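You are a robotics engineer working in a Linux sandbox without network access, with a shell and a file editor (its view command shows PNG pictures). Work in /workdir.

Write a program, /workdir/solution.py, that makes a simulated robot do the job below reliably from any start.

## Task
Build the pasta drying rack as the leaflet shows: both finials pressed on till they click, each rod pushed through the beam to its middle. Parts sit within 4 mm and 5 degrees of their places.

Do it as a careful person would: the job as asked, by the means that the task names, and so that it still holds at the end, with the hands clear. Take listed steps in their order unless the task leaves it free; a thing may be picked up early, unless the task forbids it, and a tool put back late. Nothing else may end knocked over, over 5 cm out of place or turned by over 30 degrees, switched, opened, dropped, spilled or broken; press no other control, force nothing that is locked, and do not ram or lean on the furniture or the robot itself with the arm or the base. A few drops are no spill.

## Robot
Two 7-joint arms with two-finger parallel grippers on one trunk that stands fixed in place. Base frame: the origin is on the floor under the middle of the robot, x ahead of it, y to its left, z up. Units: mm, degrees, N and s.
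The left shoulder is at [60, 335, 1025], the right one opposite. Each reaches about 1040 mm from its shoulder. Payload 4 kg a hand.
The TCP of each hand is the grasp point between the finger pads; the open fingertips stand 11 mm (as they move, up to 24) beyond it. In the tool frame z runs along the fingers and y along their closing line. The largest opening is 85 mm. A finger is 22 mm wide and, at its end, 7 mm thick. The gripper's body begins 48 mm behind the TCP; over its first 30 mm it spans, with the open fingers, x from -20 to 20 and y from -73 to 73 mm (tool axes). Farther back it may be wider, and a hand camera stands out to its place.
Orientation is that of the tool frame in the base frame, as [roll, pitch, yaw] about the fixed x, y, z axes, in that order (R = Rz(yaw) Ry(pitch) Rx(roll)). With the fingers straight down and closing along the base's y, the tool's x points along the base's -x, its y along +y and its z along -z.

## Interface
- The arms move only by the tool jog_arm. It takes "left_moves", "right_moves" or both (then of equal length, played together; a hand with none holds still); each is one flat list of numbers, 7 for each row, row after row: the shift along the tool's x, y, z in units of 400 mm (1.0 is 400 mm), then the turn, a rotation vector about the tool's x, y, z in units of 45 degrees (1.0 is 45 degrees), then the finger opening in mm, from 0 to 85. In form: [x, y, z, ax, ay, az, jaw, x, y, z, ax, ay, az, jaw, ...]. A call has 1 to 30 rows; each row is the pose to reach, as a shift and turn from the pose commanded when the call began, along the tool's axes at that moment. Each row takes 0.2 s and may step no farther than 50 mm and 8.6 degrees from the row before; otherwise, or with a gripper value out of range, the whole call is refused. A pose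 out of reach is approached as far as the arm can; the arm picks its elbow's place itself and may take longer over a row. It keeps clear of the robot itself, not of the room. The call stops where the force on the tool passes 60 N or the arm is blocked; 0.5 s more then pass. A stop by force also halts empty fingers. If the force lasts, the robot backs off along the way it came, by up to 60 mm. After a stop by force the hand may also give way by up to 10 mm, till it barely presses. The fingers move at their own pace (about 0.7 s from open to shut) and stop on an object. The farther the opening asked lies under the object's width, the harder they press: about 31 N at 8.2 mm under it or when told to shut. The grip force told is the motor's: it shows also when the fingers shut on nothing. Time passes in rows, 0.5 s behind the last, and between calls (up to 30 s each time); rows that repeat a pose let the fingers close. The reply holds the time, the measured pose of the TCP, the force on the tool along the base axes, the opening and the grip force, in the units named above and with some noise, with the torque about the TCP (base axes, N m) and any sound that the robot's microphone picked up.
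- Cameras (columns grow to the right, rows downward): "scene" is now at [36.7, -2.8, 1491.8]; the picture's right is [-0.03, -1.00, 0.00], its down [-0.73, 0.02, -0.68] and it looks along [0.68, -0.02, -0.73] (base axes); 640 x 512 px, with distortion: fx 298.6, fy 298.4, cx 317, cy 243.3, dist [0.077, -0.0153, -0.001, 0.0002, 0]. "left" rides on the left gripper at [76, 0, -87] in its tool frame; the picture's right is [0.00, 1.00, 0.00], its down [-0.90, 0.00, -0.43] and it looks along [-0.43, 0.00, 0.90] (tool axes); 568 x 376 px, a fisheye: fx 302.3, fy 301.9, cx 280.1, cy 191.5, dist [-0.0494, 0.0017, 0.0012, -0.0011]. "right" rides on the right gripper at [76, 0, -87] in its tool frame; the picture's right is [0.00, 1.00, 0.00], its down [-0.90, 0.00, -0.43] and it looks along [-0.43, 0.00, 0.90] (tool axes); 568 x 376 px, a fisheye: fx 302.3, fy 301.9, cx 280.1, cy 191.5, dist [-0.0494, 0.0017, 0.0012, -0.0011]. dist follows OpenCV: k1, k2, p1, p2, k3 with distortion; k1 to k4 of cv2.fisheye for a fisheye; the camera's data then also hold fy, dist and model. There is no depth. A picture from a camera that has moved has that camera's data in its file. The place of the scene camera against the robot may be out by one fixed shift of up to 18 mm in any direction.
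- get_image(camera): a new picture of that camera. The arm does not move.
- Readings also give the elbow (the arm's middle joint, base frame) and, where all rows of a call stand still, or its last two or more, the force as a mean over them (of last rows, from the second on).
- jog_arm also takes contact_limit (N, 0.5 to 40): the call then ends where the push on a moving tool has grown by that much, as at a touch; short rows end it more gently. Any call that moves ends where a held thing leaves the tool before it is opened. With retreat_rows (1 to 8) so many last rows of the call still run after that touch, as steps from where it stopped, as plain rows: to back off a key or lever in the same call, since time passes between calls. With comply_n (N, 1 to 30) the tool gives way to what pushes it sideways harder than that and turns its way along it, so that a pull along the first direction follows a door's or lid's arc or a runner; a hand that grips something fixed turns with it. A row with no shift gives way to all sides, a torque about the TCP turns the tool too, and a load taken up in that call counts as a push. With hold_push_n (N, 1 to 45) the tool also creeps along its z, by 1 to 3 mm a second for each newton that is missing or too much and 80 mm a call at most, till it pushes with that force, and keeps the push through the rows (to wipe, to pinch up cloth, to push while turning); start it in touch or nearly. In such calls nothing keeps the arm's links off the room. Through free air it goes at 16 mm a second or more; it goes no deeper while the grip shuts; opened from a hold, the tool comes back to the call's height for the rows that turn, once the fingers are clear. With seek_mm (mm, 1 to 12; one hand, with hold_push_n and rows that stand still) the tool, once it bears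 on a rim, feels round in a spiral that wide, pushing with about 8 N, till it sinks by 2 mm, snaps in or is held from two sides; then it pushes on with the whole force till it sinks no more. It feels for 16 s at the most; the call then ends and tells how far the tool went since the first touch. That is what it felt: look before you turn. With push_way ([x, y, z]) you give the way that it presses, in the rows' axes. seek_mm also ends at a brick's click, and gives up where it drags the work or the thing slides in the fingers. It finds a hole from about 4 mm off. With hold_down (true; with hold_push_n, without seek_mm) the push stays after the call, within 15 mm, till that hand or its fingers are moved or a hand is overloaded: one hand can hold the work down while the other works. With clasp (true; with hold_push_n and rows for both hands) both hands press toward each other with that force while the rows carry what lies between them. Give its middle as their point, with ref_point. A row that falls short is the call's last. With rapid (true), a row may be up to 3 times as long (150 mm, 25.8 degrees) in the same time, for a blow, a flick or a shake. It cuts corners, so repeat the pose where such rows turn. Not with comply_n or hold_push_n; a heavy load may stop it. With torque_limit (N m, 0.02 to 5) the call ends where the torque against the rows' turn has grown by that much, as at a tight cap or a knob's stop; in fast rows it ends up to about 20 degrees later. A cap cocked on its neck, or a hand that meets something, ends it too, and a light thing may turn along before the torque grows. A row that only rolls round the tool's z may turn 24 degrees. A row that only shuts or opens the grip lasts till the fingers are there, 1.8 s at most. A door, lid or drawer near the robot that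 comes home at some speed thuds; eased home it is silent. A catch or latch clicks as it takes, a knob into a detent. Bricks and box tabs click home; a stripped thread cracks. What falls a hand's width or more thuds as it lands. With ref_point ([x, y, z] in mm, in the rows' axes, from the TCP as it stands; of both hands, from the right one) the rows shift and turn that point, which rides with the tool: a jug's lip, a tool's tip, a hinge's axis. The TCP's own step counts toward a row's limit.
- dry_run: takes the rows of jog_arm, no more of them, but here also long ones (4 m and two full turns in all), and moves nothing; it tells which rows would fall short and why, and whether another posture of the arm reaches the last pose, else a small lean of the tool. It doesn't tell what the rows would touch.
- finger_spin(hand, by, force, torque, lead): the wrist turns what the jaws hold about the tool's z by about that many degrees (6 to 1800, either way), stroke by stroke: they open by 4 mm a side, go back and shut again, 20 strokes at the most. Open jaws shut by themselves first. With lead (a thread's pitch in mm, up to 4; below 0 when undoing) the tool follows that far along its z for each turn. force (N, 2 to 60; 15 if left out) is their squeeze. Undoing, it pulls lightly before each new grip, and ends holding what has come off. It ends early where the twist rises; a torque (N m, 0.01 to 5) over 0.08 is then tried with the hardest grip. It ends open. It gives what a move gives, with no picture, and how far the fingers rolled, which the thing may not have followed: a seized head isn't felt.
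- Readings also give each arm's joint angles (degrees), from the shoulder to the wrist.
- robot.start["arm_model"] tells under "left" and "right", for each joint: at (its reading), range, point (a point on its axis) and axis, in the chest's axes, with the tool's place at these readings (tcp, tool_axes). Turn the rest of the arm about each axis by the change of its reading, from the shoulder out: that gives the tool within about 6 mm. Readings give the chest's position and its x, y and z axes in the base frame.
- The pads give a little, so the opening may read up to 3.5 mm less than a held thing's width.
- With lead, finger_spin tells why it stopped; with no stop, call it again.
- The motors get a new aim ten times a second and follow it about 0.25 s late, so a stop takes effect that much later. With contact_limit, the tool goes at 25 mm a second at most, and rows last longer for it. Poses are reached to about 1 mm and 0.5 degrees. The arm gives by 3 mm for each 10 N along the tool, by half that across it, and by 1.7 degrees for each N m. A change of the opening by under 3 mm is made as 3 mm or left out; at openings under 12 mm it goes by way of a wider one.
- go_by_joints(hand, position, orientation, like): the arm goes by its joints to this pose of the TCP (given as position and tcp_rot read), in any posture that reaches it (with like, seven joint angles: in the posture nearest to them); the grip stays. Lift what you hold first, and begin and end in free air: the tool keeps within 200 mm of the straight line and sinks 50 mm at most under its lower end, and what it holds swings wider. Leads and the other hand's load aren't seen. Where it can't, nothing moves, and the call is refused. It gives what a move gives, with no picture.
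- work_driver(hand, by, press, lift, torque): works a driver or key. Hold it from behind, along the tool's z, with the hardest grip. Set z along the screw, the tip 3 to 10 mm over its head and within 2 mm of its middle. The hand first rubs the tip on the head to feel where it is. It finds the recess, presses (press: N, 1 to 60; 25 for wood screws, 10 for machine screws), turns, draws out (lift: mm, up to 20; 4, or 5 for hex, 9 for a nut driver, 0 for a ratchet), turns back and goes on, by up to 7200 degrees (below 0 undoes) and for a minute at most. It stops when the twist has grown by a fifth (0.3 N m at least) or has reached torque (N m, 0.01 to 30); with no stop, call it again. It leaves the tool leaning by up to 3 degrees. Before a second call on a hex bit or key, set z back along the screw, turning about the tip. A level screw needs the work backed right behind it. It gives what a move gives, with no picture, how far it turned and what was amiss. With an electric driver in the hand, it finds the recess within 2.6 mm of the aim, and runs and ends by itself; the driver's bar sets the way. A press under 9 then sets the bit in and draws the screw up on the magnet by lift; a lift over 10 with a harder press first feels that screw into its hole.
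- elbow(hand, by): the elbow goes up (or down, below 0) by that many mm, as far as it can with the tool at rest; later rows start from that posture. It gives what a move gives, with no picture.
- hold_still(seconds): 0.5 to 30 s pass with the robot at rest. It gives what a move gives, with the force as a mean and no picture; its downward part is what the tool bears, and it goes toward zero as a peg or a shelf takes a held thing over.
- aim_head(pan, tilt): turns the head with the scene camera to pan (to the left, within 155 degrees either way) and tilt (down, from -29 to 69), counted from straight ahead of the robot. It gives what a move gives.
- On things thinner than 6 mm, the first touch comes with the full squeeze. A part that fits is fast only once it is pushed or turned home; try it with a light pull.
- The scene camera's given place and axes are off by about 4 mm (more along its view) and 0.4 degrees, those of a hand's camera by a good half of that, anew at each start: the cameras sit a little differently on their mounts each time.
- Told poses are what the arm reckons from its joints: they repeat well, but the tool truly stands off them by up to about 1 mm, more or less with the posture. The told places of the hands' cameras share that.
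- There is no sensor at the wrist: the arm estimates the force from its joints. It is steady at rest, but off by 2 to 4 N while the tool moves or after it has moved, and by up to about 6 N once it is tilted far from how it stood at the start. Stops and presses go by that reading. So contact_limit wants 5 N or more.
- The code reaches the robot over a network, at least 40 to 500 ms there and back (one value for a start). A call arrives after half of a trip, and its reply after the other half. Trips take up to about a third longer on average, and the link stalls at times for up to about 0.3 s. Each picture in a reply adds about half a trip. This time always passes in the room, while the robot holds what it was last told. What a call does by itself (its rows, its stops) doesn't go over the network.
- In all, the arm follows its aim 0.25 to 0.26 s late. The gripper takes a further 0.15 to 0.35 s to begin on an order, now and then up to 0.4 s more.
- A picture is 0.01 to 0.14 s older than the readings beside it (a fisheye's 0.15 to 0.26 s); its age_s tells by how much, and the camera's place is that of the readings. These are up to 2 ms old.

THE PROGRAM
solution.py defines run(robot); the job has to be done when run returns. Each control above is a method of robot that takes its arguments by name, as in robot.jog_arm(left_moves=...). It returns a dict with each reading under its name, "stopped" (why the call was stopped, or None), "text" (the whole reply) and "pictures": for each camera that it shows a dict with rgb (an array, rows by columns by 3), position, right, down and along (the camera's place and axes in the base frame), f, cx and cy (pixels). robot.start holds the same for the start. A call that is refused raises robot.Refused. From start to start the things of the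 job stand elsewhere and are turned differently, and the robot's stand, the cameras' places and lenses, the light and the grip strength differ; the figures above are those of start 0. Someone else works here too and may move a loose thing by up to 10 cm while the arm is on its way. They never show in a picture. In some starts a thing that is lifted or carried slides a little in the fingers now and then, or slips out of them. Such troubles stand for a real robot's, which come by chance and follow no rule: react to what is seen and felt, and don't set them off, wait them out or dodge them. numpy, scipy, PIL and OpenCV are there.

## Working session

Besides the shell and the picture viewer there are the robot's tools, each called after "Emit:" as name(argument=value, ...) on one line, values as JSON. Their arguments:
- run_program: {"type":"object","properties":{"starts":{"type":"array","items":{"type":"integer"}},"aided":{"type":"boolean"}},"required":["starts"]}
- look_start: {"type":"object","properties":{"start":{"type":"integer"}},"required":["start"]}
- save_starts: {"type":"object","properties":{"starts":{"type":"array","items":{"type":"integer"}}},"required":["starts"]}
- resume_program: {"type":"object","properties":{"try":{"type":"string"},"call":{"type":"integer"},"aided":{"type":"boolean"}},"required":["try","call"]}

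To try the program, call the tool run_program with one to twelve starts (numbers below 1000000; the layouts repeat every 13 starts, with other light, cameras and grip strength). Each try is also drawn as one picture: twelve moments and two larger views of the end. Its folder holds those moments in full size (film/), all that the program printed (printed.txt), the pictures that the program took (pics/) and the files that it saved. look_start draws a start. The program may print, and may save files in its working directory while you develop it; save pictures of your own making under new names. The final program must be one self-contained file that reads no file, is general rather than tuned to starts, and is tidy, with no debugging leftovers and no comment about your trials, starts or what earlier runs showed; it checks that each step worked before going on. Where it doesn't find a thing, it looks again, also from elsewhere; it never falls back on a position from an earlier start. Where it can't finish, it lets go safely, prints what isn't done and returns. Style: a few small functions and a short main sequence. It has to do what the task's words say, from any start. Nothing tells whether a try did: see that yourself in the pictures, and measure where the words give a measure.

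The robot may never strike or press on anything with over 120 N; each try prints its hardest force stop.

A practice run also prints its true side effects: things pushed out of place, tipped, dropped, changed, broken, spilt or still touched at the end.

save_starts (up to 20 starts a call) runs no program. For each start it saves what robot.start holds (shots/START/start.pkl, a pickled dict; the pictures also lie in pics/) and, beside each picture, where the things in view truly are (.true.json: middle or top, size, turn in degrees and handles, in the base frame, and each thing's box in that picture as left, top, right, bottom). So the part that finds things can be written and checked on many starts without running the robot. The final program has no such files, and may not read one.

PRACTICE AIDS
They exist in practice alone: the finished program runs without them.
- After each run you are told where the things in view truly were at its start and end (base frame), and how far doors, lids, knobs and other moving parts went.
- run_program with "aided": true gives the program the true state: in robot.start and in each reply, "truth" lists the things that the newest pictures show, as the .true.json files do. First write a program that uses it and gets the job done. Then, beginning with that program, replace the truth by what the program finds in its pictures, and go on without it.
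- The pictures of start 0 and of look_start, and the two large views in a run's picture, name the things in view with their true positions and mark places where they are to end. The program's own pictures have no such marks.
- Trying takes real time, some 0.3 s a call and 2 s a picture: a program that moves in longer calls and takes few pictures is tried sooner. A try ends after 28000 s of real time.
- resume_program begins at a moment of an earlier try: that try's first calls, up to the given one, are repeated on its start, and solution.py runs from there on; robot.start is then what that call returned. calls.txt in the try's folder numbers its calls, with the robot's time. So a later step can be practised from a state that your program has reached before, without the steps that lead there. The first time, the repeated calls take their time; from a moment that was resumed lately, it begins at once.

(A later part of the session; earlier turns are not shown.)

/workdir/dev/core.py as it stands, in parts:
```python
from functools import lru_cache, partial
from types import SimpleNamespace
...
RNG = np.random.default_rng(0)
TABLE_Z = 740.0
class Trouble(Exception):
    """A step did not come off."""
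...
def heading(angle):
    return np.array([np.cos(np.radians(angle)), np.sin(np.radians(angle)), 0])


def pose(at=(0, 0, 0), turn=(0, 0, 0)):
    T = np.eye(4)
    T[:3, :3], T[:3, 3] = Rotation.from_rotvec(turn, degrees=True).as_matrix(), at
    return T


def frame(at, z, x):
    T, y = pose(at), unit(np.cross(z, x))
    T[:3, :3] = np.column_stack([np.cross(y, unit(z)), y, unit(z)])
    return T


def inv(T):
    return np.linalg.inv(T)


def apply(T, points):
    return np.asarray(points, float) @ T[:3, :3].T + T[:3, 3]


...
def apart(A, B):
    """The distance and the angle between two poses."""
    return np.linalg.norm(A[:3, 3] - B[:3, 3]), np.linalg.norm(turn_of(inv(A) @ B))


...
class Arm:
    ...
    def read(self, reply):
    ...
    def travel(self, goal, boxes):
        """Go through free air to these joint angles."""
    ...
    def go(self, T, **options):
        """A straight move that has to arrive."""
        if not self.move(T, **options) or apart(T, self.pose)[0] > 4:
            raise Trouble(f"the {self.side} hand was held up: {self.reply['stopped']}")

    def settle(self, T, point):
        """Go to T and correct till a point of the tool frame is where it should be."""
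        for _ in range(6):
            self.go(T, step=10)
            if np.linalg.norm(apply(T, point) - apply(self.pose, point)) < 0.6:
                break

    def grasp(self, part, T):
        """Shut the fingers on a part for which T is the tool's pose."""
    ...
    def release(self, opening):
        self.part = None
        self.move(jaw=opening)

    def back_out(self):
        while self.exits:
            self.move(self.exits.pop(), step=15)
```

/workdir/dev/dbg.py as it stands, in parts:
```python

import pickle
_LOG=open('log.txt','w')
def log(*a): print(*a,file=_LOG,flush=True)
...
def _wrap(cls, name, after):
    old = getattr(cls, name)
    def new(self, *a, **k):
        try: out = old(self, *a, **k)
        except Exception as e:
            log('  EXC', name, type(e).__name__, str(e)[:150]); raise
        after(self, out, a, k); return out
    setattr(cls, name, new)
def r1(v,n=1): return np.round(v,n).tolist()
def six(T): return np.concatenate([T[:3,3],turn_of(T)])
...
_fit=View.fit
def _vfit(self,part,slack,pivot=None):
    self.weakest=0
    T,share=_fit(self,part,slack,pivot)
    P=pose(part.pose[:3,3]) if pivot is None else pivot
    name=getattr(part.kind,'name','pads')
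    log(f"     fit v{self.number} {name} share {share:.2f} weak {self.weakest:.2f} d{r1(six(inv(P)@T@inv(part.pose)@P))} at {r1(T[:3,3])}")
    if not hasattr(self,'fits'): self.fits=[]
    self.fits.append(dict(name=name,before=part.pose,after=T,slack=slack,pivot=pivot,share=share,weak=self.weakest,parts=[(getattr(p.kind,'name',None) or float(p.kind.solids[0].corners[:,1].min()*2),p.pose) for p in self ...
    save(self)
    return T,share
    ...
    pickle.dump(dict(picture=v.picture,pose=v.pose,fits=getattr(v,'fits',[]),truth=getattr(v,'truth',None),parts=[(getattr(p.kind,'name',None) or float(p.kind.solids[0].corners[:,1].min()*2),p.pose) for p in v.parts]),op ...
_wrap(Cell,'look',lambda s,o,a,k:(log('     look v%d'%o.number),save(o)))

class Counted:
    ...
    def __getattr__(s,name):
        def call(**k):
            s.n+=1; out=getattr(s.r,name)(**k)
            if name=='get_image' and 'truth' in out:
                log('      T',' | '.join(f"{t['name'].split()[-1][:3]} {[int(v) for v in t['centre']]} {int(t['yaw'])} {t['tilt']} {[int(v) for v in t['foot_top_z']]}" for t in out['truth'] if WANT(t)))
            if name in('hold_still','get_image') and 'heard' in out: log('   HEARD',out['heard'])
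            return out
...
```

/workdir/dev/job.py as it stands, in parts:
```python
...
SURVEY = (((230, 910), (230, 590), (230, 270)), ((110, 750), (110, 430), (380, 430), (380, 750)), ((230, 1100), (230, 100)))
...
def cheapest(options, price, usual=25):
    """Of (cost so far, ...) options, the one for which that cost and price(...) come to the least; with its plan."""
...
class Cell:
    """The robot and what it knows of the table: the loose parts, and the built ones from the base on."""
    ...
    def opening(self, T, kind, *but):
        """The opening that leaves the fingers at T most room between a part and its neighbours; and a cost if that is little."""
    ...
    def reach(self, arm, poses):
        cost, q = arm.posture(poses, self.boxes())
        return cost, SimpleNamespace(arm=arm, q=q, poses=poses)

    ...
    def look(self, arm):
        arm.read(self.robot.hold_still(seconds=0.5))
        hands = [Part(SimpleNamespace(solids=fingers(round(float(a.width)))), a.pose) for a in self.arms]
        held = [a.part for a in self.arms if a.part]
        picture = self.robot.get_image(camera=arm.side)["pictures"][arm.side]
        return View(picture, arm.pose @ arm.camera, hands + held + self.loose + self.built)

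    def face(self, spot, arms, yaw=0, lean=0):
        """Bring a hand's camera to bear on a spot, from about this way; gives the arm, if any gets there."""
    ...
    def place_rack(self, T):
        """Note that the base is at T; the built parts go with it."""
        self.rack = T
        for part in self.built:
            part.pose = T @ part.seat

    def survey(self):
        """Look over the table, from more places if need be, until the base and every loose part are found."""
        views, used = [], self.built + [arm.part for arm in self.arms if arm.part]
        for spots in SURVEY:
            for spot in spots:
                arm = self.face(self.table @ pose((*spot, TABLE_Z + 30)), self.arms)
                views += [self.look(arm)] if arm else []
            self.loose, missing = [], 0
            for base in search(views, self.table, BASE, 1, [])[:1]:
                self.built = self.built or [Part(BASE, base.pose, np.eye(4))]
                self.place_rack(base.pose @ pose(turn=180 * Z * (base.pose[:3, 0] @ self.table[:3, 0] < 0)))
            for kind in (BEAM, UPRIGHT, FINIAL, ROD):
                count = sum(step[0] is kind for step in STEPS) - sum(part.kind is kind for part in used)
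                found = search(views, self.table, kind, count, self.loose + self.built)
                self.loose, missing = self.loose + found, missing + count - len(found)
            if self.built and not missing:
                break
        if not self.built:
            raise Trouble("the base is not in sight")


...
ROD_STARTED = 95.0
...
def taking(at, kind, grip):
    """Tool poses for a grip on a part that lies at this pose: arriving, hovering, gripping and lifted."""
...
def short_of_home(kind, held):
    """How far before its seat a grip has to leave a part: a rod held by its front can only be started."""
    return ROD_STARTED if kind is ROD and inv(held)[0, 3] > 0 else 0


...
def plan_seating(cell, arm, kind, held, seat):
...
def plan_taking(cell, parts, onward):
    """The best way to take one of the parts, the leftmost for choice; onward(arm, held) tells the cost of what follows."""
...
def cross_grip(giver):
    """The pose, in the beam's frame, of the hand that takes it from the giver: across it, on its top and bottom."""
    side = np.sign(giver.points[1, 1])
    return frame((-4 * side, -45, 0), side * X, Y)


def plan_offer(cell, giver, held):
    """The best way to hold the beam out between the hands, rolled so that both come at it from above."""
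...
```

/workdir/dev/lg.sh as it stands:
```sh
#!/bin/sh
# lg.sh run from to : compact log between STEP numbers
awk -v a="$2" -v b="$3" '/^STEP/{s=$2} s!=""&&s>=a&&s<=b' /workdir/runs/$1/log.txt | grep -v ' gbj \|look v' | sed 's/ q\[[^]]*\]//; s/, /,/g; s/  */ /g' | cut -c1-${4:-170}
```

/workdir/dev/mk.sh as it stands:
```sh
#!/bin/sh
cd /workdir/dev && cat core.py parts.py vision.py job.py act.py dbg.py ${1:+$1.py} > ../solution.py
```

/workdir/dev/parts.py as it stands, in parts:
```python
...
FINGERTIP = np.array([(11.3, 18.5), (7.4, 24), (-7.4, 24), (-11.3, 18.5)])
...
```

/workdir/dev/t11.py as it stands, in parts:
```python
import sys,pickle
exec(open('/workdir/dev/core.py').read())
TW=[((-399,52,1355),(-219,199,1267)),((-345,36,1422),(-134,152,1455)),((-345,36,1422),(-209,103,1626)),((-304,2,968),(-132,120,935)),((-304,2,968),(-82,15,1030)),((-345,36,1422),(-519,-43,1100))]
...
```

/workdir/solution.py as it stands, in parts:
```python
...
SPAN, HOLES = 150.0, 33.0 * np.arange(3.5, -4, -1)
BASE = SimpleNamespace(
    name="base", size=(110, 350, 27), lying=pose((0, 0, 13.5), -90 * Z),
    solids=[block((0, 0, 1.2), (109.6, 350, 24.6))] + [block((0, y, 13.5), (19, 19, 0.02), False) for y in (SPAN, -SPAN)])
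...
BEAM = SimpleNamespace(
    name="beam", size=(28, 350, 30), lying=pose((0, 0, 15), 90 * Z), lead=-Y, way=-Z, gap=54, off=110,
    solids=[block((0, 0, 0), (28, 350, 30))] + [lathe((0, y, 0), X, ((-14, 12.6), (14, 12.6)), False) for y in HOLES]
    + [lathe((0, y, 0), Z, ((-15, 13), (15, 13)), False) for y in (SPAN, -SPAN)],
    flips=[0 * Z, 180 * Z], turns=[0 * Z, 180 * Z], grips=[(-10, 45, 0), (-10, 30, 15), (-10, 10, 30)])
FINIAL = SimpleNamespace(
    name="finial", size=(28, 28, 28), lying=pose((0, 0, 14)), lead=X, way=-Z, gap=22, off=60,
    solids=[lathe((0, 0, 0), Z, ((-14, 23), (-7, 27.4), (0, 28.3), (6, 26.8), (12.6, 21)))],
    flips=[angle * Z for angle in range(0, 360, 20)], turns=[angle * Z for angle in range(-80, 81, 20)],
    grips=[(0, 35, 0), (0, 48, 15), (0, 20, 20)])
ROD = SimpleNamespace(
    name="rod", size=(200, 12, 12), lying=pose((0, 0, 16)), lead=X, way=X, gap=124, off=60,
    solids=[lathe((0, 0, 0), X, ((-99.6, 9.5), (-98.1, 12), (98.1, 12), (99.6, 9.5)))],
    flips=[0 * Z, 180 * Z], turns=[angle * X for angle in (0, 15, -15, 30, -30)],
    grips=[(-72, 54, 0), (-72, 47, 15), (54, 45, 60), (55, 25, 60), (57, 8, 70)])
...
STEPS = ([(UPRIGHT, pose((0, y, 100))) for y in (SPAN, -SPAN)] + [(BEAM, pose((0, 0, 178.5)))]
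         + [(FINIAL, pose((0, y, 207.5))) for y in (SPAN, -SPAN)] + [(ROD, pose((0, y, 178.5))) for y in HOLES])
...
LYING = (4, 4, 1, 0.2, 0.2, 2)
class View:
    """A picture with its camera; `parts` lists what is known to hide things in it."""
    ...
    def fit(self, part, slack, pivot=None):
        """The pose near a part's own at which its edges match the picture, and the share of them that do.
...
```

```bash
cd /workdir; sh dev/lg.sh 024_start4 5 6 150 | head -120
```

```text
STEP 5 rod 230
 481.1 l move [691.9,383.2,807.5] F[0.4,1.7,-0.4] w28.4/0.0 e[0.2,-0.4,0.2,0.2,0.1,0.1] 
 T bea [795,-35,932] -107 0 [917,947] | fin [838,109,961] 108 0 [947,975] | fin [752,-179,961] 150 0 [947,975]
 fit v41 rod share 1.00 weak 1.00 d[1.6,-1.7,0.3,-0.0,-0.0,-0.2] at [765.1,380.5,756.2]
 483.6 l move [693.2,381.2,808.3] F[1.1,1.7,-0.6] w28.4/0.0 e[0.4,0.2,-0.3,-0.1,0.1,0.3] 
 485.8 l move [693.1,381.9,769.3] F[0.6,1.1,0.2] w28.4/0.0 e[-0.4,-0.5,0.3,-0.0,-0.1,-0.3] cl 
 487.1 l move [693.1,382.0,769.3] F[0.7,1.2,0.3] w11.5/42.6 
 489.2 l move [693.4,380.9,860.4] F[0.0,0.3,-1.8] w11.5/42.5 e[0.7,0.5,-0.3,-0.0,-0.1,-0.3] 
 492.5 l move [599.0,144.1,986.8] F[0.9,1.9,-2.3] w11.5/42.8 e[0.3,-0.3,-0.3,-0.0,0.0,-0.2] 
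 T bea [795,-35,932] -107 0 [917,947] | rod [668,123,973] -107 90 [967,979] | fin [838,109,961] 108 0 [947,975] | fin [752,-179,961] 150 0 [947,975]
 fit v42 beam share 0.91 weak 0.78 d[-0.2,-0.1,0.7,-0.1,-0.0,0.1] at [795.2,-35.9,932.7]
 fit v42 rod share 0.95 weak 0.87 d[0.0,0.5,-0.1,-0.1,0.1,0.0] at [667.3,122.2,972.8]
 fit v42 rod share 0.94 weak 0.80 d[-0.3,0.5,0.1,-0.2,0.2,-0.0] at [667.3,122.2,972.6]
 495.7 l move [641.1,131.0,945.4] F[0.2,1.2,-1.1] w11.5/42.5 e[0.1,0.3,0.6,-0.2,-0.2,-0.1] 
 T bea [795,-35,932] -107 0 [917,947] | rod [710,110,932] -107 90 [926,938] | fin [838,109,961] 108 0 [947,975] | fin [752,-179,961] 150 0 [947,975]
 fit v43 beam share 0.96 weak 0.88 d[-0.0,0.4,0.4,-0.1,-0.1,0.0] at [795.2,-35.5,932.4]
 fit v43 rod share 0.94 weak 0.84 d[-0.0,-0.1,-0.0,0.0,0.0,0.0] at [709.5,110.0,932.5]
 fit v43 rod share 0.95 weak 0.84 d[-0.5,-0.1,0.2,0.0,0.3,0.0] at [709.5,110.1,932.2]
 498.4 l move [641.1,131.5,945.6] F[0.0,1.2,-1.7] w11.5/42.3 e[0.5,-0.1,0.3,0.0,0.0,0.3] 
 500.1 l move [658.2,126.4,946.0] F[-3.8,1.3,-0.9] w11.5/42.7 e[-0.7,-0.1,-1.5,-0.2,-0.1,-0.1] cl 
 T bea [803,-37,933] -107 3 [917,948] | rod [727,106,930] -107 87 [919,940] | fin [848,105,962] 108 3 [947,976] | fin [759,-181,961] 149 2 [947,976]
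 fit v44 beam share 0.94 weak 0.87 d[7.6,-2.1,0.9,0.1,0.1,-0.5] at [802.8,-37.6,932.9]
 502.8 l move [641.7,131.4,945.0] F[1.5,-0.1,0.1] w11.5/43.0 e[-0.0,-0.1,0.9,0.1,0.1,-0.0] 
 503.7 l move [640.9,132.2,947.5] F[0.8,0.0,-0.6] w11.5/43.0 e[0.1,-0.7,0.1,-0.2,-0.1,-0.1] 
 T bea [795,-35,932] -107 0 [917,947] | rod [710,111,931] -107 87 [921,942] | fin [838,109,961] 109 0 [947,975] | fin [752,-179,961] 149 0 [947,975]
 fit v45 beam share 0.96 weak 0.87 d[0.1,-0.1,0.3,-0.1,-0.0,-0.1] at [795.2,-35.6,932.3]
 fit v45 rod share 0.89 weak 0.59 d[-0.2,0.1,-0.0,0.0,-0.1,-0.1] at [709.4,110.7,933.9]
 fit v45 rod share 0.97 weak 0.84 d[0.2,0.1,0.3,0.1,-2.3,-0.1] at [709.3,110.8,931.1]
 506.2 l move [640.7,131.5,947.4] F[0.7,0.4,0.0] w11.5/42.5 e[-0.3,0.5,-0.1,0.2,0.1,0.2] 
 508.1 l move [659.4,126.7,948.5] F[-3.5,2.5,0.6] w11.5/43.1 e[0.0,-0.3,-1.4,-0.0,-0.1,-0.3] cl 
 T bea [804,-37,933] -107 3 [917,948] | rod [729,106,932] -107 87 [922,943] | fin [849,105,962] 108 3 [947,977] | fin [760,-181,962] 149 2 [947,976]
 fit v46 beam share 0.94 weak 0.85 d[8.6,-2.4,1.3,0.1,0.1,-0.5] at [803.9,-38.0,933.3]
 510.8 l move [641.6,131.0,947.2] F[1.6,1.8,-0.5] w11.5/42.7 e[0.5,0.2,0.9,0.1,-0.0,-0.1] 
 511.7 l move [641.4,132.6,942.7] F[0.3,1.6,0.3] w11.5/42.0 e[-0.6,-0.8,0.6,-0.2,0.0,0.4] 
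 T bea [796,-35,932] -107 0 [917,947] | rod [711,111,927] -107 87 [917,937] | fin [838,109,961] 109 0 [947,975] | fin [752,-179,961] 149 0 [947,975]
 fit v47 beam share 0.95 weak 0.82 d[0.6,-0.0,0.2,-0.1,-0.1,-0.0] at [795.8,-35.7,932.2]
 fit v47 rod share 0.79 weak 0.13 d[0.1,-0.2,0.5,-0.0,-0.1,0.0] at [710.4,110.9,929.5]
 fit v47 rod share 0.95 weak 0.84 d[0.4,-0.2,0.9,0.0,-2.3,0.1] at [710.4,110.9,926.7]
 514.2 l move [640.8,131.6,943.5] F[0.7,2.0,-1.0] w11.5/43.0 e[-0.1,0.4,0.1,0.1,-0.2,0.1] 
 T bea [796,-35,932] -107 0 [917,947] | rod [711,111,930] -107 90 [924,937] | fin [838,109,961] 109 0 [947,975] | fin [752,-179,961] 149 0 [947,975]
 fit v48 beam share 0.93 weak 0.80 d[-0.1,0.0,0.0,-0.1,-0.1,-0.0] at [795.7,-35.6,932.0]
 fit v48 rod share 0.94 weak 0.81 d[0.0,-0.0,-0.3,-0.0,0.1,0.0] at [710.2,110.3,929.8]
 fit v48 rod share 0.93 weak 0.80 d[0.1,-0.0,-0.4,-0.0,0.1,0.0] at [710.2,110.3,929.9]
 516.7 l move [641.5,132.3,943.7] F[0.1,1.5,-0.9] w11.5/43.4 e[0.7,-0.4,-0.1,-0.1,-0.3,-0.3] 
 518.4 l move [658.8,126.5,943.2] F[-3.6,3.6,-0.7] w11.5/43.1 e[-0.9,0.1,-1.0,-0.0,0.4,0.0] cl 
 T bea [804,-37,933] -107 3 [917,948] | rod [728,106,930] -107 90 [924,936] | fin [849,105,962] 108 3 [947,977] | fin [760,-181,962] 149 2 [947,976]
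 fit v49 beam share 0.96 weak 0.91 d[7.8,-2.3,1.2,0.1,0.1,-0.4] at [803.6,-37.9,933.2]
 521.1 l move [642.9,132.1,943.3] F[1.5,0.7,-1.0] w11.5/43.0 e[0.6,-0.2,1.3,0.0,0.0,-0.0] 
 522.1 l move [640.5,131.5,949.6] F[1.1,1.7,-1.9] w11.5/42.8 e[0.1,0.6,-0.5,0.1,-0.2,0.1] 
 T bea [796,-35,932] -107 0 [917,947] | rod [710,111,936] -107 90 [929,943] | fin [838,109,961] 108 0 [947,975] | fin [752,-179,961] 149 0 [947,975]
 fit v50 beam share 0.94 weak 0.82 d[0.2,0.1,0.3,-0.1,-0.0,0.0] at [795.9,-35.6,932.3]
 fit v50 rod share 0.93 weak 0.80 d[0.0,-0.1,-0.0,0.1,0.0,-0.0] at [710.0,110.6,935.9]
 fit v50 rod share 0.92 weak 0.78 d[-0.3,-0.1,0.1,0.1,0.2,-0.0] at [710.0,110.6,935.7]
 524.6 l move [641.3,132.2,949.5] F[0.9,1.5,-1.8] w11.5/42.7 e[0.2,-0.3,-0.0,0.3,-0.1,0.0] 
 526.3 l move [658.9,125.9,949.3] F[-2.8,3.2,-0.5] w11.5/43.2 e[-0.9,0.6,-0.9,-0.0,0.5,0.1] cl 
 T bea [803,-38,933] -107 3 [917,948] | rod [729,105,936] -107 90 [930,943] | fin [849,105,962] 108 3 [947,976] | fin [760,-181,962] 149 2 [947,976]
 fit v51 beam share 0.97 weak 0.91 d[7.7,-2.9,1.3,0.1,0.2,-0.5] at [803.6,-38.5,933.3]
 529.0 l move [643.0,132.3,949.2] F[2.2,0.3,0.2] w11.5/43.1 e[0.8,-0.6,1.4,-0.5,-0.3,0.1] 
 529.9 l move [640.6,132.4,941.8] F[0.9,1.5,0.4] w11.5/42.2 e[-0.1,-0.3,-0.8,0.1,0.1,-0.4] 
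 T bea [796,-35,932] -107 0 [917,947] | rod [711,112,929] -106 90 [923,935] | fin [839,108,961] 109 0 [947,975] | fin [752,-179,961] 149 0 [947,975]
 fit v52 beam share 0.96 weak 0.85 d[0.0,-0.2,0.3,-0.1,-0.1,-0.0] at [795.9,-35.8,932.3]
 fit v52 rod share 0.95 weak 0.84 d[0.1,0.1,0.1,0.0,0.0,-0.0] at [710.4,111.6,928.8]
 fit v52 rod share 0.94 weak 0.83 d[-0.1,0.1,0.2,-0.0,0.1,-0.0] at [710.4,111.6,928.7]
 532.4 l move [641.1,130.7,941.1] F[0.7,1.9,-0.3] w11.5/42.6 e[-0.1,1.2,0.4,-0.1,-0.4,0.0] 
 534.1 l move [658.8,126.7,941.7] F[-3.4,2.4,0.2] w11.5/42.4 e[-0.9,-0.1,-1.4,-0.0,0.4,0.3] cl 
 T bea [804,-38,933] -107 3 [917,949] | rod [729,106,929] -107 90 [923,935] | fin [850,105,962] 108 3 [947,977] | fin [760,-181,962] 149 2 [947,976]
 fit v53 beam share 0.97 weak 0.92 d[8.2,-2.5,1.3,0.1,0.1,-0.4] at [804.2,-38.2,933.3]
 536.8 l move [641.6,131.0,940.9] F[2.0,1.1,-1.2] w11.5/42.6 e[0.1,-0.4,0.4,-0.0,0.1,0.0] 
 537.6 l move [641.6,129.9,945.3] F[1.1,0.9,-2.2] w11.5/42.9 e[0.6,-0.2,0.8,-0.1,-0.3,0.0] 
 T bea [796,-35,932] -107 0 [917,947] | rod [711,109,932] -107 89 [925,939] | fin [839,108,961] 108 0 [947,975] | fin [752,-179,961] 149 0 [947,975]
 fit v54 beam share 0.94 weak 0.81 d[0.0,-0.0,0.2,-0.1,-0.1,0.0] at [796.0,-35.8,932.2]
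 fit v54 rod share 0.94 weak 0.84 d[-0.1,-0.0,-0.2,0.0,-0.0,0.0] at [710.5,108.5,931.3]
 fit v54 rod share 0.94 weak 0.83 d[-0.1,-0.1,-0.2,0.0,0.0,0.0] at [710.5,108.5,931.3]
 540.2 l move [641.0,129.7,945.2] F[0.9,1.0,-1.8] w11.5/42.8 e[0.2,0.0,0.2,0.1,0.2,-0.4] 
 541.9 l move [658.7,124.6,945.8] F[-2.5,3.3,-1.0] w11.5/42.5 e[-0.4,-0.2,-1.3,0.2,-0.0,0.1] cl 
 T bea [803,-38,933] -107 3 [917,948] | rod [729,104,933] -106 90 [927,939] | fin [848,105,962] 108 3 [947,976] | fin [759,-181,961] 149 2 [947,976]
 fit v55 beam share 0.97 weak 0.91 d[6.8,-2.2,1.1,0.1,0.1,-0.4] at [802.8,-38.0,933.1]
 544.6 l move [642.0,128.8,945.6] F[1.1,1.1,-2.0] w11.5/42.6 e[1.1,0.6,0.7,-0.0,-0.3,0.5] 
 545.5 l move [641.3,134.3,944.2] F[0.3,0.7,-2.0] w11.5/42.8 e[-1.3,-0.5,0.1,-0.4,0.1,-0.4] 
 T bea [796,-35,932] -107 0 [917,947] | rod [711,113,931] -107 90 [925,937] | fin [839,108,961] 108 0 [947,975] | fin [752,-179,961] 149 0 [947,975]
 fit v56 beam share 0.94 weak 0.82 d[-0.3,0.1,0.4,-0.1,-0.0,-0.0] at [795.7,-35.7,932.4]
 fit v56 rod share 0.95 weak 0.84 d[-0.0,0.1,-0.1,0.0,0.0,-0.0] at [710.8,113.1,931.4]
 fit v56 rod share 0.95 weak 0.84 d[0.0,0.1,-0.2,0.0,-0.0,-0.1] at [710.8,113.1,931.5]
 548.0 l move [641.9,133.3,945.3] F[-0.5,2.2,-2.1] w11.5/42.8 e[0.0,0.5,0.3,0.2,-0.2,0.1] 
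 549.7 l move [659.4,127.8,945.4] F[-3.1,1.9,-1.0] w11.5/42.2 e[-1.0,0.7,-1.0,-0.1,0.2,0.1] cl 
 T bea [796,-34,932] -107 0 [917,947] | rod [730,107,932] -107 90 [926,938] | fin [839,109,961] 108 0 [947,975] | fin [752,-178,961] 149 0 [947,975]
 fit v57 beam share 0.95 weak 0.82 d[0.2,0.9,-0.1,-0.1,-0.1,-0.1] at [795.9,-34.8,931.9]
 552.6 l move [669.2,125.2,945.2] F[-1.0,0.8,-1.5] w11.5/43.0 e[-0.4,0.3,-0.0,-0.0,0.2,0.1] cl 
 553.5 l move [669.7,125.1,951.7] F[0.3,1.0,-3.5] w11.5/42.9 e[-0.3,0.3,0.1,0.2,-0.4,-0.0] 
 559.7 l move [762.0,98.0,949.1] F[-1.7,1.7,-4.4] w11.5/42.5 e[0.9,-0.4,0.4,0.1,-0.3,-0.1] cl 
 560.6 l move [761.3,98.5,946.8] F[-0.4,2.0,-3.6] w11.5/43.0 e[0.7,-0.7,-0.9,-0.1,-0.2,0.4] 
 T bea [801,-36,932] -107 1 [917,948] | rod [830,76,933] -107 89 [926,940] | fin [846,107,962] 108 2 [947,976] | fin [757,-180,961] 149 1 [947,976]
 fit v58 beam share 0.99 weak 0.97 d[5.4,-0.4,0.6,0.0,0.4,-0.4] at [801.1,-36.1,932.6]
 563.1 l move [762.4,99.3,949.7] F[0.0,0.9,-3.5] w11.5/43.1 e[0.2,-0.1,0.2,-0.2,-0.0,-0.1] 
 564.2 l move [766.8,97.7,949.6] F[-1.3,1.4,-2.6] w11.5/43.1 e[-0.3,0.1,-0.5,-0.1,0.1,-0.1] cl 
 565.8 l move [766.8,98.0,946.6] F[-0.5,0.1,-0.6] w11.5/43.3 e[0.4,-0.2,0.2,-0.1,0.2,0.1] 
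 T bea [800,-34,933] -107 1 [917,948] | rod [836,77,932] -107 89 [924,940] | fin [844,110,961] 108 2 [947,976] | fin [757,-177,961] 149 1 [947,976]
 fit v59 beam share 0.96 weak 0.83 d[-0.7,1.9,0.5,-0.0,0.3,0.2] at [800.3,-34.2,932.5]
 568.7 l move [767.0,98.3,945.0] F[0.3,1.2,-1.6] w28.4/0.0 
 571.1 l move [687.5,122.6,1019.5] F[1.6,0.5,-1.1] w28.4/0.0 e[0.7,0.4,-0.5,0.1,0.0,-0.1] 
 T bea [796,-34,932] -107 0 [917,947] | rod [832,75,932] -109 90 [926,937] | fin [839,109,961] 108 0 [947,975] | fin [752,-178,961] 149 0 [947,975]
 fit v60 beam share 0.92 weak 0.81 d[-4.3,-0.9,0.3,-0.1,-0.1,0.2] at [796.1,-35.0,932.3]
 fit v60 rod share 0.92 weak 0.81 d[1.2,-0.1,-0.0,0.0,0.0,-1.6] at [831.8,74.7,932.1]
 fit v60 rod share 0.92 weak 0.81 d[0.0,-0.1,-0.0,0.0,0.0,-1.6] at [831.9,74.7,932.1]
 576.6 l move [761.2,98.2,983.7] F[1.1,1.2,-0.1] w28.4/0.1 e[0.5,-0.0,0.3,-0.3,-0.2,0.2] 
 T bea [796,-34,932] -107 0 [917,947] | rod [832,75,932] -109 90 [926,937] | fin [839,109,961] 108 0 [947,975] | fin [752,-178,961] 149 0 [947,975]
 fit v61 rod share 0.95 weak 0.92 d[-0.2,0.1,-0.0,0.0,0.0,-0.2] at [831.7,74.8,932.1]
 579.0 l move [760.8,98.4,983.9] F[1.0,1.2,-0.4] w28.4/0.1 e[0.4,0.2,-0.1,-0.1,-0.2,0.0] 
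 581.2 l move [760.5,98.8,945.0] F[0.9,1.1,0.7] w28.4/0.0 e[-0.5,-0.1,0.3,0.1,0.2,-0.4] cl 
 582.5 l move [760.5,98.9,945.1] F[0.9,1.1,0.7] w11.5/42.8 
 584.2 l move [759.6,95.5,943.6] F[0.9,2.1,0.0] w11.5/43.1 e[0.3,1.1,0.3,-0.0,-0.2,0.0] 
 585.0 l move [757.6,97.8,943.4] F[0.7,0.6,0.2] w11.5/43.2 e[0.1,-0.6,0.3,-0.1,-0.2,0.1] cl 
 585.9 l move [757.9,97.0,946.2] F[0.3,1.0,-0.7] w11.5/43.2 e[0.5,0.1,-0.4,0.2,0.2,0.4] 
 T bea [795,-35,932] -106 0 [917,947] | rod [830,75,933] -107 90 [927,939] | fin [837,109,961] 108 0 [947,975] | fin [752,-179,961] 149 0 [947,975]
 fit v62 beam share 0.91 weak 0.78 d[-1.7,-0.1,0.6,-0.1,-0.2,0.3] at [794.4,-35.2,932.6]
 588.4 l move [757.5,96.7,943.7] F[0.0,1.1,0.6] w11.5/42.3 e[-0.1,-0.5,0.1,-0.0,-0.2,-0.2] 
 589.3 l move [754.2,97.0,943.6] F[-0.1,1.1,0.3] w11.5/42.7 e[-0.5,0.2,-0.3,-0.1,0.2,-0.3] cl 
 590.2 l move [755.2,96.3,946.2] F[-0.1,0.9,-0.9] w11.5/42.7 e[0.8,0.6,0.1,0.3,0.0,0.1] 
 T bea [795,-35,932] -107 0 [917,947] | rod [827,76,932] -106 90 [926,938] | fin [838,109,961] 108 0 [947,975] | fin [752,-178,961] 149 0 [947,975]
 fit v63 beam share 0.98 weak 0.94 d[0.3,-0.3,-0.1,-0.2,-0.2,-0.2] at [794.7,-35.4,931.9]
```

```bash
cd /workdir/dev; cat o1.txt | tail -1; cat > act.py <<'EOF'


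# ---------------------------------------------------------------- checking by sight

def sight(view, parts, slacks, pivot=None, least=0.55):
    """The move by which parts come to match a picture.  Of several slacks, a later one has to match clearly better."""
    fits = [view.fit(parts, slack, pivot) for slack in slacks]
    move, share = fits[np.argmax([share - 0.05 * number for number, (_, share) in enumerate(fits)])]
    if share < least:
        raise Trouble(f"the {parts[0].kind.name} is not where it should be")
    return move


def sight_rack(cell, view):
    """Take the rack's pose from a picture, by all its parts but the rods."""
    cell.place_rack(frame((*cell.rack[:2, 3], TABLE_Z + BASE.lying[2, 3]), Z, cell.rack[:3, 0]))
    parts = [part for part in cell.built if part.kind is not ROD]
    cell.place_rack(sight(view, parts, [(2, 2, 1.2, 0.2, 0.2, 0.6), (6, 6, 1.5, 0.3, 0.3, 2)]) @ cell.rack)


def sight_held(view, arm, eye):
    """Take from a picture how the part sits in the fingers; it may have slid between them."""
    slacks = [(1, 0.4, 1, 0.3, 0.5, 0.3), (7, 0.5, 7, 0.5, 8, 0.5)] if eye is arm else [(3, 3, 3, 1, 1, 1), (8, 3, 8, 1, 5, 1)]
    part = arm.part
    part.pose = sight(view, [part], slacks[part.kind is ROD:], arm.pose, 0.45) @ part.pose
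    arm.held = inv(arm.pose) @ part.pose


def hanging(rod):
    """The seat of a rod that hangs free in its hole: the end that sticks out farther sinks by the hole's play."""
    x, y = rod.seat[0, 3], HOLES[np.abs(HOLES - rod.seat[1, 3]).argmin()]
    droop = np.degrees(0.92 / np.clip(112.5 - abs(x), 12, 28)) * np.sign(x) * (abs(x) > 14)
    return pose((0, y, 178.5), droop * Y) @ pose(x * X)


def sight_seated(cell, view, part):
    """How a part sits in the rack, by a picture in which the rack was just sighted."""
    if part.kind is not ROD:
        return inv(cell.rack) @ sight(view, [part], [(3, 3, 3, 1, 1, 1)], least=0.5) @ part.pose
    for slack in (6, 2):
        part.pose = cell.rack @ hanging(part)
        hole = part.pose @ pose(-part.seat[0, 3] * X)
        part.pose = sight(view, [part], [(slack, 0.5, 0.3, 0.1, 0.2, 1.5)], hole, 0.5) @ part.pose
        part.seat = inv(cell.rack) @ part.pose
    return part.seat


def overlook(cell, seat):
    """Bring a hand's camera over a place in the rack, from another side each time; gives that arm."""
    arm = cell.face(cell.rack @ pose(seat[:3, 3]), cell.arms, RNG.uniform(-20, 20), 15)
    if not arm:
        raise Trouble("the rack cannot be brought into view")
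    return arm


# ---------------------------------------------------------------- taking, handing over and putting down

def grip_part(cell, plan):
    """Come over a part, make sure of its place, and shut the fingers on it."""
    arm, part, poses = plan.arm, plan.part, plan.poses
    cell.travel(arm, plan.q)
    arm.exits = [poses[0]]
    for _ in range(3):
        arm.go(poses[1], jaw=cell.opening(poses[2], part.kind, part)[0])
        view, before = cell.look(arm), poses[2]
        if part in cell.built:
            sight_rack(cell, view)
            sight_seated(cell, view, part)
        else:
            part.pose = sight(view, [part], [LYING], least=0.7) @ part.pose
        poses = taking(part.pose, part.kind, plan.grip)
        if apart(before, poses[2])[0] < 6:
            break
    arm.go(poses[1])
    arm.exits = [poses[3]]
    arm.go(poses[2], step=6, contact_limit=10)
    arm.grasp(part, poses[2])


def fetch(cell, kind, seat):
    plan = plan_taking(cell, [part for part in cell.loose if part.kind is kind], partial(seating_cost, cell, kind, seat))
    if not plan:
        raise Trouble(f"no {kind.name} lies within reach")
    plan.part.pose = plan.at
    grip_part(cell, plan)
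    plan.part.origin = plan.part.pose
    cell.loose.remove(plan.part)
    plan.arm.back_out()
    return plan.arm


def hand_over(cell, giver):
    """Pass the beam to the other hand, which can then carry it out ahead of itself."""
    taker, beam, offer = giver.other, giver.part, plan_offer(cell, giver, giver.held)[1]
    if not offer:
        raise Trouble("the beam cannot change hands")
    cell.travel(giver, offer.q)
    giver.stand = giver.q
    plan = cell.reach(taker, [beam.pose @ cross_grip(giver) @ pose(-back * Z) for back in (120, 0)])[1]
    if plan.q is None:
        raise Trouble("the beam cannot change hands")
    cell.travel(taker, plan.q)
    taker.exits = [plan.poses[0]]
    for back in (120, 60):
        taker.go(beam.pose @ cross_grip(giver) @ pose(-back * Z), jaw=60)
        sight_held(cell.look(taker), giver, taker)
    home = beam.pose @ cross_grip(giver)
    taker.go(home, step=10, contact_limit=10)
    taker.grasp(beam, home)
    taker.exits, giver.stand = [], giver.home
    giver.release(50)
    giver.go(giver.pose @ pose(-90 * Z))
    return taker


def put_down(cell, arm):
    """Lay the held part back where it was taken from, if need be on its side."""
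    part = arm.part
    homes = [part.origin @ pose(turn=turn * Y) @ inv(arm.held) for turn in ((0, 90, -90) if part.kind is BEAM else (0,))]
    plan = cheapest([(0, arm, [pose(90 * Z) @ T, T]) for T in homes if T[2, 2] < -0.3], cell.reach)[1]
    if not plan:
        raise Trouble(f"there is no place to put the {part.kind.name} down")
    cell.travel(arm, plan.q)
    arm.move(pose(20 * Z) @ plan.poses[1])
    arm.move(plan.poses[1], step=4, contact_limit=8)
    arm.release(cell.opening(arm.pose, part.kind)[0])
    cell.loose.append(part)
    arm.move(plan.poses[0])


# ---------------------------------------------------------------- seating

PROBES = ((0, 0), (0, 0), (1.5, 0), (-1.5, 0), (0, 1.5), (0, -1.5), (3, 0), (-3, 0), (0, 3), (0, -3))


def aim(cell, arm, seat, short):
    """The tool pose that has the held part so far short of a seat."""
    return cell.rack @ seat @ pose(-short * arm.part.kind.way) @ inv(arm.held)


def way_left(cell, arm, seat):
    return -(inv(cell.rack @ seat) @ arm.part.pose)[:3, 3] @ arm.part.kind.way


def line_up(cell, arm, eye, seat):
    """Bring the held part squarely before its seat, seeing both in one picture."""
    kind = arm.part.kind
    for _ in range(3):
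        arm.go(aim(cell, arm, seat, kind.gap), step=15)
        view = cell.look(eye)
        sight_rack(cell, view)
        sight_held(view, arm, eye)
        shift, turn = apart(aim(cell, arm, seat, kind.gap), arm.pose)
        if shift < 2.5 and turn < 1.5:
            break
    arm.settle(aim(cell, arm, seat, kind.gap - 5), apply(arm.held, kind.way * kind.size / 2))


def press(arm, home, rim, click):
    """Press down toward a tool pose till it is reached, or else till it clicks; false if held up higher than rim."""
    free, lag, clicks = arm.force[2], 0, arm.heard.count("snap")
    arm.move(pose(-2 * Z) @ home, step=4, contact_limit=10)
    left = arm.pose[2, 3] - home[2, 3]
    while left < rim and arm.force[2] - free < 30 and lag < 34 and (arm.heard.count("snap") == clicks if click else left > 2):
        arm.move(pose((left - 4) * Z) @ home, step=4, rest=2)
        sunk = left - (arm.pose[2, 3] - home[2, 3])
        lag, left = lag + 4 - sunk, left - sunk
    if lag:
        arm.move(pose(lag * Z) @ arm.pose, step=8)
    return left < rim


def start_rod(cell, arm, seat):
    """Put the held rod's tip into its hole; false if it makes the beam lean instead."""
    arm.move(aim(cell, arm, seat, 104), step=4, contact_limit=6)
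    top = [part for part in cell.built if part.kind is BEAM or part.kind is FINIAL]
    lean = sight(cell.look(arm), top, [(1, 1, 1, 0.2, 2, 0.5)], cell.rack, 0.45)
    left = way_left(cell, arm, inv(cell.rack) @ lean @ cell.rack @ seat)
    return left < 108.5 and arm.move(aim(cell, arm, seat, ROD_STARTED), step=4, contact_limit=6)


def slide_rod(cell, arm, seat, short):
    """Slide the held rod in its hole till it is so far short of its middle.  It goes a little nose down:
    the beam leans that way under the drag, and would lock on a level rod."""
    left = way_left(cell, arm, seat)
    tilted = pose(seat[:3, 3] + 0.6 * Z, 2 * np.sign(left - short) * Y) @ pose(-seat[:3, 3]) @ seat
    arm.move(aim(cell, arm, tilted, left))
    arm.move(aim(cell, arm, tilted, short), step=4, contact_limit=6)
    arm.move(aim(cell, arm, seat, way_left(cell, arm, seat)))


def leave(cell, arm, seat=None):
    """Let go of a part that is in the rack, and draw back."""
    part = arm.part
    part.seat, arm.exits = inv(cell.rack) @ part.pose if seat is None else seat, [arm.pose @ pose(-110 * Z)]
    arm.release(cell.opening(arm.pose, part.kind)[0])
    cell.built.append(part)
    cell.place_rack(cell.rack)
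    arm.back_out()


def insert(cell, arm, seat):
    """Carry the held part to its seat and put it in; gives the part, and the arm whose camera has it in view."""
    part, kind, eye = arm.part, arm.part.kind, arm
    plan = plan_seating(cell, arm, kind, arm.held, seat)[1]
    if not plan and kind is BEAM:
        return insert(cell, hand_over(cell, arm), seat)
    if not plan:
        raise Trouble(f"the {kind.name} cannot be seated with this grip")
    cell.travel(arm, plan.q)
    arm.go(plan.poses[0])
    if kind is BEAM:
        arm.stand = arm.q
        eye = cell.face(cell.rack @ pose(170 * Z), [arm.other], -45 * np.sign(arm.other.points[1, 1]), 30) or arm
        arm.stand = arm.home
    view = cell.look(eye)
    sight_rack(cell, view)
    sight_held(view, arm, eye)
    arm.exits, side = plan.poses[:1], inv(arm.held)[:3, 1]
    for along, across in PROBES:
        probe, clicks = plan.seat @ pose(along * np.cross(side, kind.way) + across * side), arm.heard.count("snap")
        line_up(cell, arm, eye, probe)
        arm.exits.append(aim(cell, arm, probe, kind.gap))
        if start_rod(cell, arm, probe) if kind is ROD else press(arm, aim(cell, arm, probe, 0), kind.gap - 14, kind is FINIAL):
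            break
        arm.move(arm.exits.pop(), step=10)
    else:
        raise Trouble(f"the {kind.name} does not go in")
    part.clicked = kind is not FINIAL or arm.heard.count("snap") > clicks
    if kind is ROD and not short_of_home(kind, arm.held):
        slide_rod(cell, arm, probe, 1)
    leave(cell, arm, None if kind is ROD else plan.seat)
    return part, eye


# ---------------------------------------------------------------- setting right what is in the rack

def shift_rod(cell, eye, rod, seat):
    """Take a rod that is in the beam by its near end, and slide it to just short of its middle; gives the arm that did."""
    short = 10 if rod.seat[0, 3] > 0 else 1

    def price(arm, grip):
        poses = taking(rod.pose, ROD, grip)
        home = cell.rack @ seat @ pose(-short * X) @ inv(rod.pose) @ poses[2]
        cost, plan = cell.reach(arm, poses[:3] + [home, home @ pose(-110 * Z)])
        plan.part, plan.grip = rod, grip
        return cost, plan

    plan = cheapest([(abs(lean - 40) + 60 * (arm is not eye), arm, (-75, lean))
                     for arm in cell.arms for lean in (40, 25, 10, -5)], price)[1]
    if not plan:
        raise Trouble("the rod's end is out of reach")
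    grip_part(cell, plan)
    cell.built.remove(rod)
    try:
        slide_rod(cell, plan.arm, seat, short)
    finally:
        if plan.arm.part:
            leave(cell, plan.arm)
    return plan.arm


def point_at(cell, eye, ways):
    """Bring the shut fingers of a hand up to the rack; gives the arm and the pose it is to push to.

    ways: each a cost, and the tool's poses in the rack's frame before and after the push."""
    def price(arm, before, after):
        cost, plan = cell.reach(arm, [cell.rack @ T for T in (before @ pose(-100 * Z), before, after)])
        return cost, (plan, before, after)

    choice = cheapest([(cost + 60 * (arm is not eye), arm, *poses) for arm in cell.arms for cost, *poses in ways], price)[1]
    if not choice:
        raise Trouble("the rack is out of reach")
    (plan, before, after), arm = choice, choice[0].arm
    cell.travel(arm, plan.q)
    arm.go(plan.poses[0], jaw=0, rest=4)
    sight_rack(cell, cell.look(arm))
    arm.exits = [plan.poses[0], cell.rack @ before]
    arm.go(cell.rack @ before, step=20)
    return arm, cell.rack @ after


def nudge_rod(cell, eye, rod, seat):
    """Push a rod the last bit by its end: hanging free, it does not drag the beam along.  Gives the arm that did."""
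    ends, ways = (apply(rod.seat, -108 * X), apply(seat, -100.3 * X)), []
    for lean in (35, 47, 20, 5):
        x, z = FINGERTIP[(FINGERTIP @ heading(lean)[:2]).argmax()]
        ways.append((abs(lean - 35), *(frame(end, -Z, X) @ pose(turn=lean * Y) @ pose((-x, 0, -z)) for end in ends)))
    arm, goal = point_at(cell, eye, ways)
    arm.move(goal, step=3, contact_limit=6)
    arm.back_out()
    return arm


def press_home(cell, eye, part):
    """Press on a part's top with the shut fingers till it clicks, or bears as much as that can take; gives the arm."""
    top = part.seat[:3, 3] + part.kind.size[2] / 2 * Z
    tips = [(lean + abs(yaw) / 10, frame(top, -Z, heading(yaw)) @ pose(turn=lean * Y) @ pose(-24 * Z))
            for lean in (0, 15, 30) for yaw in (0, 45, -45)]
    arm, goal = point_at(cell, eye, [(cost, pose(25 * Z) @ T, T) for cost, T in tips])
    part.clicked = press(arm, goal, 20, True)
    arm.back_out()
    return arm


# ---------------------------------------------------------------- the job

def part_at(cell, kind, seat):
    return next((part for part in cell.built if part.kind is kind and abs(part.seat[1, 3] - seat[1, 3]) < 12), None)


def build_in(cell, kind, seat):
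    """One step of the leaflet, taken up from wherever it stands, and checked."""
    part = part_at(cell, kind, seat)
    if part:
        eye = overlook(cell, seat)
    else:
        part, eye = insert(cell, next((arm for arm in cell.arms if arm.part), None) or fetch(cell, kind, seat), seat)
    for _ in range(6):
        view = cell.look(eye)
        sight_rack(cell, view)
        off = sight_seated(cell, view, part)[:3, 3] - seat[:3, 3]
        if part.clicked and np.linalg.norm(off) < (2 if kind is ROD else 3.5):
            return
        if kind is ROD:
            eye = (nudge_rod if -25 < off[0] < 0 else shift_rod)(cell, eye, part, seat)
        else:
            eye = press_home(cell, eye, part)
    raise Trouble(f"the {kind.name} does not sit right")


def faults(cell):
    """Look the finished rack over; gives the steps whose parts have worked loose or shifted meanwhile."""
    view = cell.look(overlook(cell, pose(178 * Z)))
    sight_rack(cell, view)
    if any("pop" in arm.heard for arm in cell.arms):
        for part in cell.built:
            part.clicked = part.kind is not FINIAL
    for arm in cell.arms:
        arm.heard = ""
    return [(kind, seat) for kind, seat in STEPS if not part_at(cell, kind, seat).clicked
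            or kind is ROD and abs(sight_seated(cell, view, part_at(cell, kind, seat))[0, 3]) > 2.8]


def withdraw(cell, put_back):
    """Back both hands out of the work; if asked, they also lay back what they hold."""
    for arm in cell.arms:
        arm.stand = arm.home
        arm.back_out()
    for arm in cell.arms:
        if arm.part and put_back:
            put_down(cell, arm)


def insist(cell, work, *details):
    """Do a piece of work; after a trouble look over the table anew and try again, every second time with a new grip."""
    for attempt in range(6):
        try:
            if attempt:
                withdraw(cell, attempt % 2 == 0)
                cell.survey()
            return work(cell, *details)
        except (Trouble, cell.robot.Refused) as trouble:
            print("Trouble:", last := trouble)
    raise Trouble(last)


def clear_hands(cell):
    """Let go safely and take both hands away from the rack."""
    for work in [partial(withdraw, cell, True)] + [partial(cell.travel, arm, arm.home) for arm in cell.arms]:
        with suppress(Trouble, cell.robot.Refused):
            work()


def run(robot):
    cell, todo = None, list(STEPS)
    try:
        cell = Cell(robot)
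        insist(cell, Cell.survey)
        for _ in range(4):
            while todo:
                insist(cell, build_in, *todo[0])
                todo.pop(0)
            todo = insist(cell, faults)
            if not todo:
                break
    except (Trouble, robot.Refused) as trouble:
        print("Stopped:", trouble)
    if cell:
        clear_hands(cell)
    print("Not done: " + ", ".join(kind.name for kind, _ in todo) if todo else "All parts are in.")
EOF
python - <<'EOF'
import re
p='/workdir/dev/core.py'; s=open(p).read()
s=s.replace("from functools import","from contextlib import suppress\nfrom functools import",1); open(p,'w').write(s)
p='/workdir/dev/job.py'; s=open(p).read()
s=s.replace("""        for spots in SURVEY:
            for spot in spots:""","""        for spots in SURVEY:
            self.loose, missing = [], 0
            for spot in spots:""").replace("""            self.loose, missing = [], 0
            for base in""","""            for base in""")
open(p,'w').write(s)
p='/workdir/dev/dbg.py'; s=open(p).read()
a=s.index("def _vfit"); b=s.index("_wrap(Cell,'look'")
s=s[:a]+'''def _vfit(self,parts,slack,pivot=None):
    t=time.process_time(); M,share=_fit(self,parts,slack,pivot); t=time.process_time()-t
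    P=pose(parts[0].pose[:3,3]) if pivot is None else pivot
    name=getattr(parts[0].kind,'name','pads')+('+%d'%(len(parts)-1) if len(parts)>1 else '')
    log(f"     fit v{self.number} {name} s{slack[0]} share {share:.2f} d{r1(six(inv(P)@M@P))} at {r1((M@parts[0].pose)[:3,3])} {t:.1f}s")
    if not hasattr(self,'fits'): self.fits=[]
    self.fits.append(dict(name=name,parts=desc(parts),move=M,slack=slack,pivot=pivot,share=share,others=desc([p for p in self.parts if p not in parts])))
    save(self)
    return M,share
View.fit=_vfit
def desc(parts): return [(getattr(p.kind,'name',None) or float(p.kind.solids[0].corners[:,1].min()*2),p.pose) for p in parts]
def save(v):
    pickle.dump(dict(picture=v.picture,pose=v.pose,fits=getattr(v,'fits',[]),parts=desc(v.parts)),open('v%03d.pkl'%v.number,'wb'))
'''+s[b:]
s=s.replace("import pickle","import pickle,time,traceback")
a=s.index("            if name=='get_image' and 'truth'"); b=s.index("            if name in('hold_still'")
s=s[:a]+'''            if name=='get_image' and 'truth' in out:
                s.truth=out['truth']; log('      T',truthline(out['truth']))
'''+s[b:]
s+='''
def truthline(truth):
    beam=[t for t in truth if t['name'].endswith('beam') and abs(t['centre'][2]-932)<4]; out=[]; xs=[]
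    for t in truth:
        n=t['name'].split()[-1]
        if n=='rod' and beam and abs(t['centre'][2]-932)<3:
            a=heading(beam[0]['yaw']-90); a=a*np.sign(a[0]+1e-9); d=np.subtract(t['centre'],beam[0]['centre'])
            if abs(d@a)<20: xs.append('%.0f:%.1f'%(d@np.cross(Z,a),d@a)); continue
        if t['centre'][2]>775 and n in('beam','rod','finial','upright') and not(n=='upright' and beam) or n=='base':
            out.append(f"{n[:3]} {[int(v) for v in t['centre']]} {int(t['yaw'])} {t['tilt']}")
    return ' | '.join(out)+' X '+' '.join(xs)
_build_in=build_in
def build_in(cell,kind,seat):
    log('STEP',[s is seat for _,s in STEPS].index(True),kind.name,cell.robot.n)
    try: return _build_in(cell,kind,seat)
    except (Trouble,cell.robot.Refused) as e: log('TROUBLE',type(e).__name__,str(e)[:200],[f.name for f in traceback.extract_tb(e.__traceback__) if f.name not in('new','call')][2:]); raise
def _note(name,after=None):
    old=globals()[name]
    def new(*a,**k):
        log('  >',name); out=old(*a,**k)
        if after: log('  <',name,after(out,a))
        return out
    globals()[name]=new
for _n in('nudge_rod','shift_rod','press_home','hand_over','put_down','slide_rod','line_up','withdraw'): _note(_n)
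_note('sight_seated',lambda o,a:r1(six(o))); _note('start_rod',lambda o,a:o); _note('press',lambda o,a:o); _note('faults',lambda o,a:[(k.name,s[1,3]) for k,s in o])
_note('plan_taking',lambda o,a:o and (o.arm.side,o.grip,r1(six(o.at))))
_wrap(Cell,'survey',lambda s,o,a,k:log('  SURVEY',r1(six(s.rack)),[(p.kind.name[:3],*r1(p.pose[:3,3],0)) for p in s.loose]))
_run=run
def run(robot):
    robot=Counted(robot); _run(robot); log('END',robot.n)
'''
open(p,'w').write(s)
EOF
sed -n '/def survey/,/base is not/p' job.py; sh mk.sh; cd ..; python -c "import ast;ast.parse(open('solution.py').read())"; python -m pyflakes solution.py 2>&1 | head
```

```text
6 13 6 16 uL(-15,32):30 uR(-15,32):29 bR(-10,45)W:48 fL(0,35):20 fR(0,35):23 rL(-72,47):10 rL(-72,47):12 rR(-72,54):16 rR(-72,54):12 rR(-72,54):54 rR(-72,47):34 rR(-72,47):34 rR(-72,47):34
    def survey(self):
        """Look over the table, from more places if need be, until the base and every loose part are found."""
        views, used = [], self.built + [arm.part for arm in self.arms if arm.part]
        for spots in SURVEY:
            self.loose, missing = [], 0
            for spot in spots:
                arm = self.face(self.table @ pose((*spot, TABLE_Z + 30)), self.arms)
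                views += [self.look(arm)] if arm else []
            for base in search(views, self.table, BASE, 1, [])[:1]:
                self.built = self.built or [Part(BASE, base.pose, np.eye(4))]
                self.place_rack(base.pose @ pose(turn=180 * Z * (base.pose[:3, 0] @ self.table[:3, 0] < 0)))
            for kind in (BEAM, UPRIGHT, FINIAL, ROD):
                count = sum(step[0] is kind for step in STEPS) - sum(part.kind is kind for part in used)
                found = search(views, self.table, kind, count, self.loose + self.built)
                self.loose, missing = self.loose + found, missing + count - len(found)
            if self.built and not missing:
                break
        if not self.built:
            raise Trouble("the base is not in sight")
python3.13: No module named pyflakes
```

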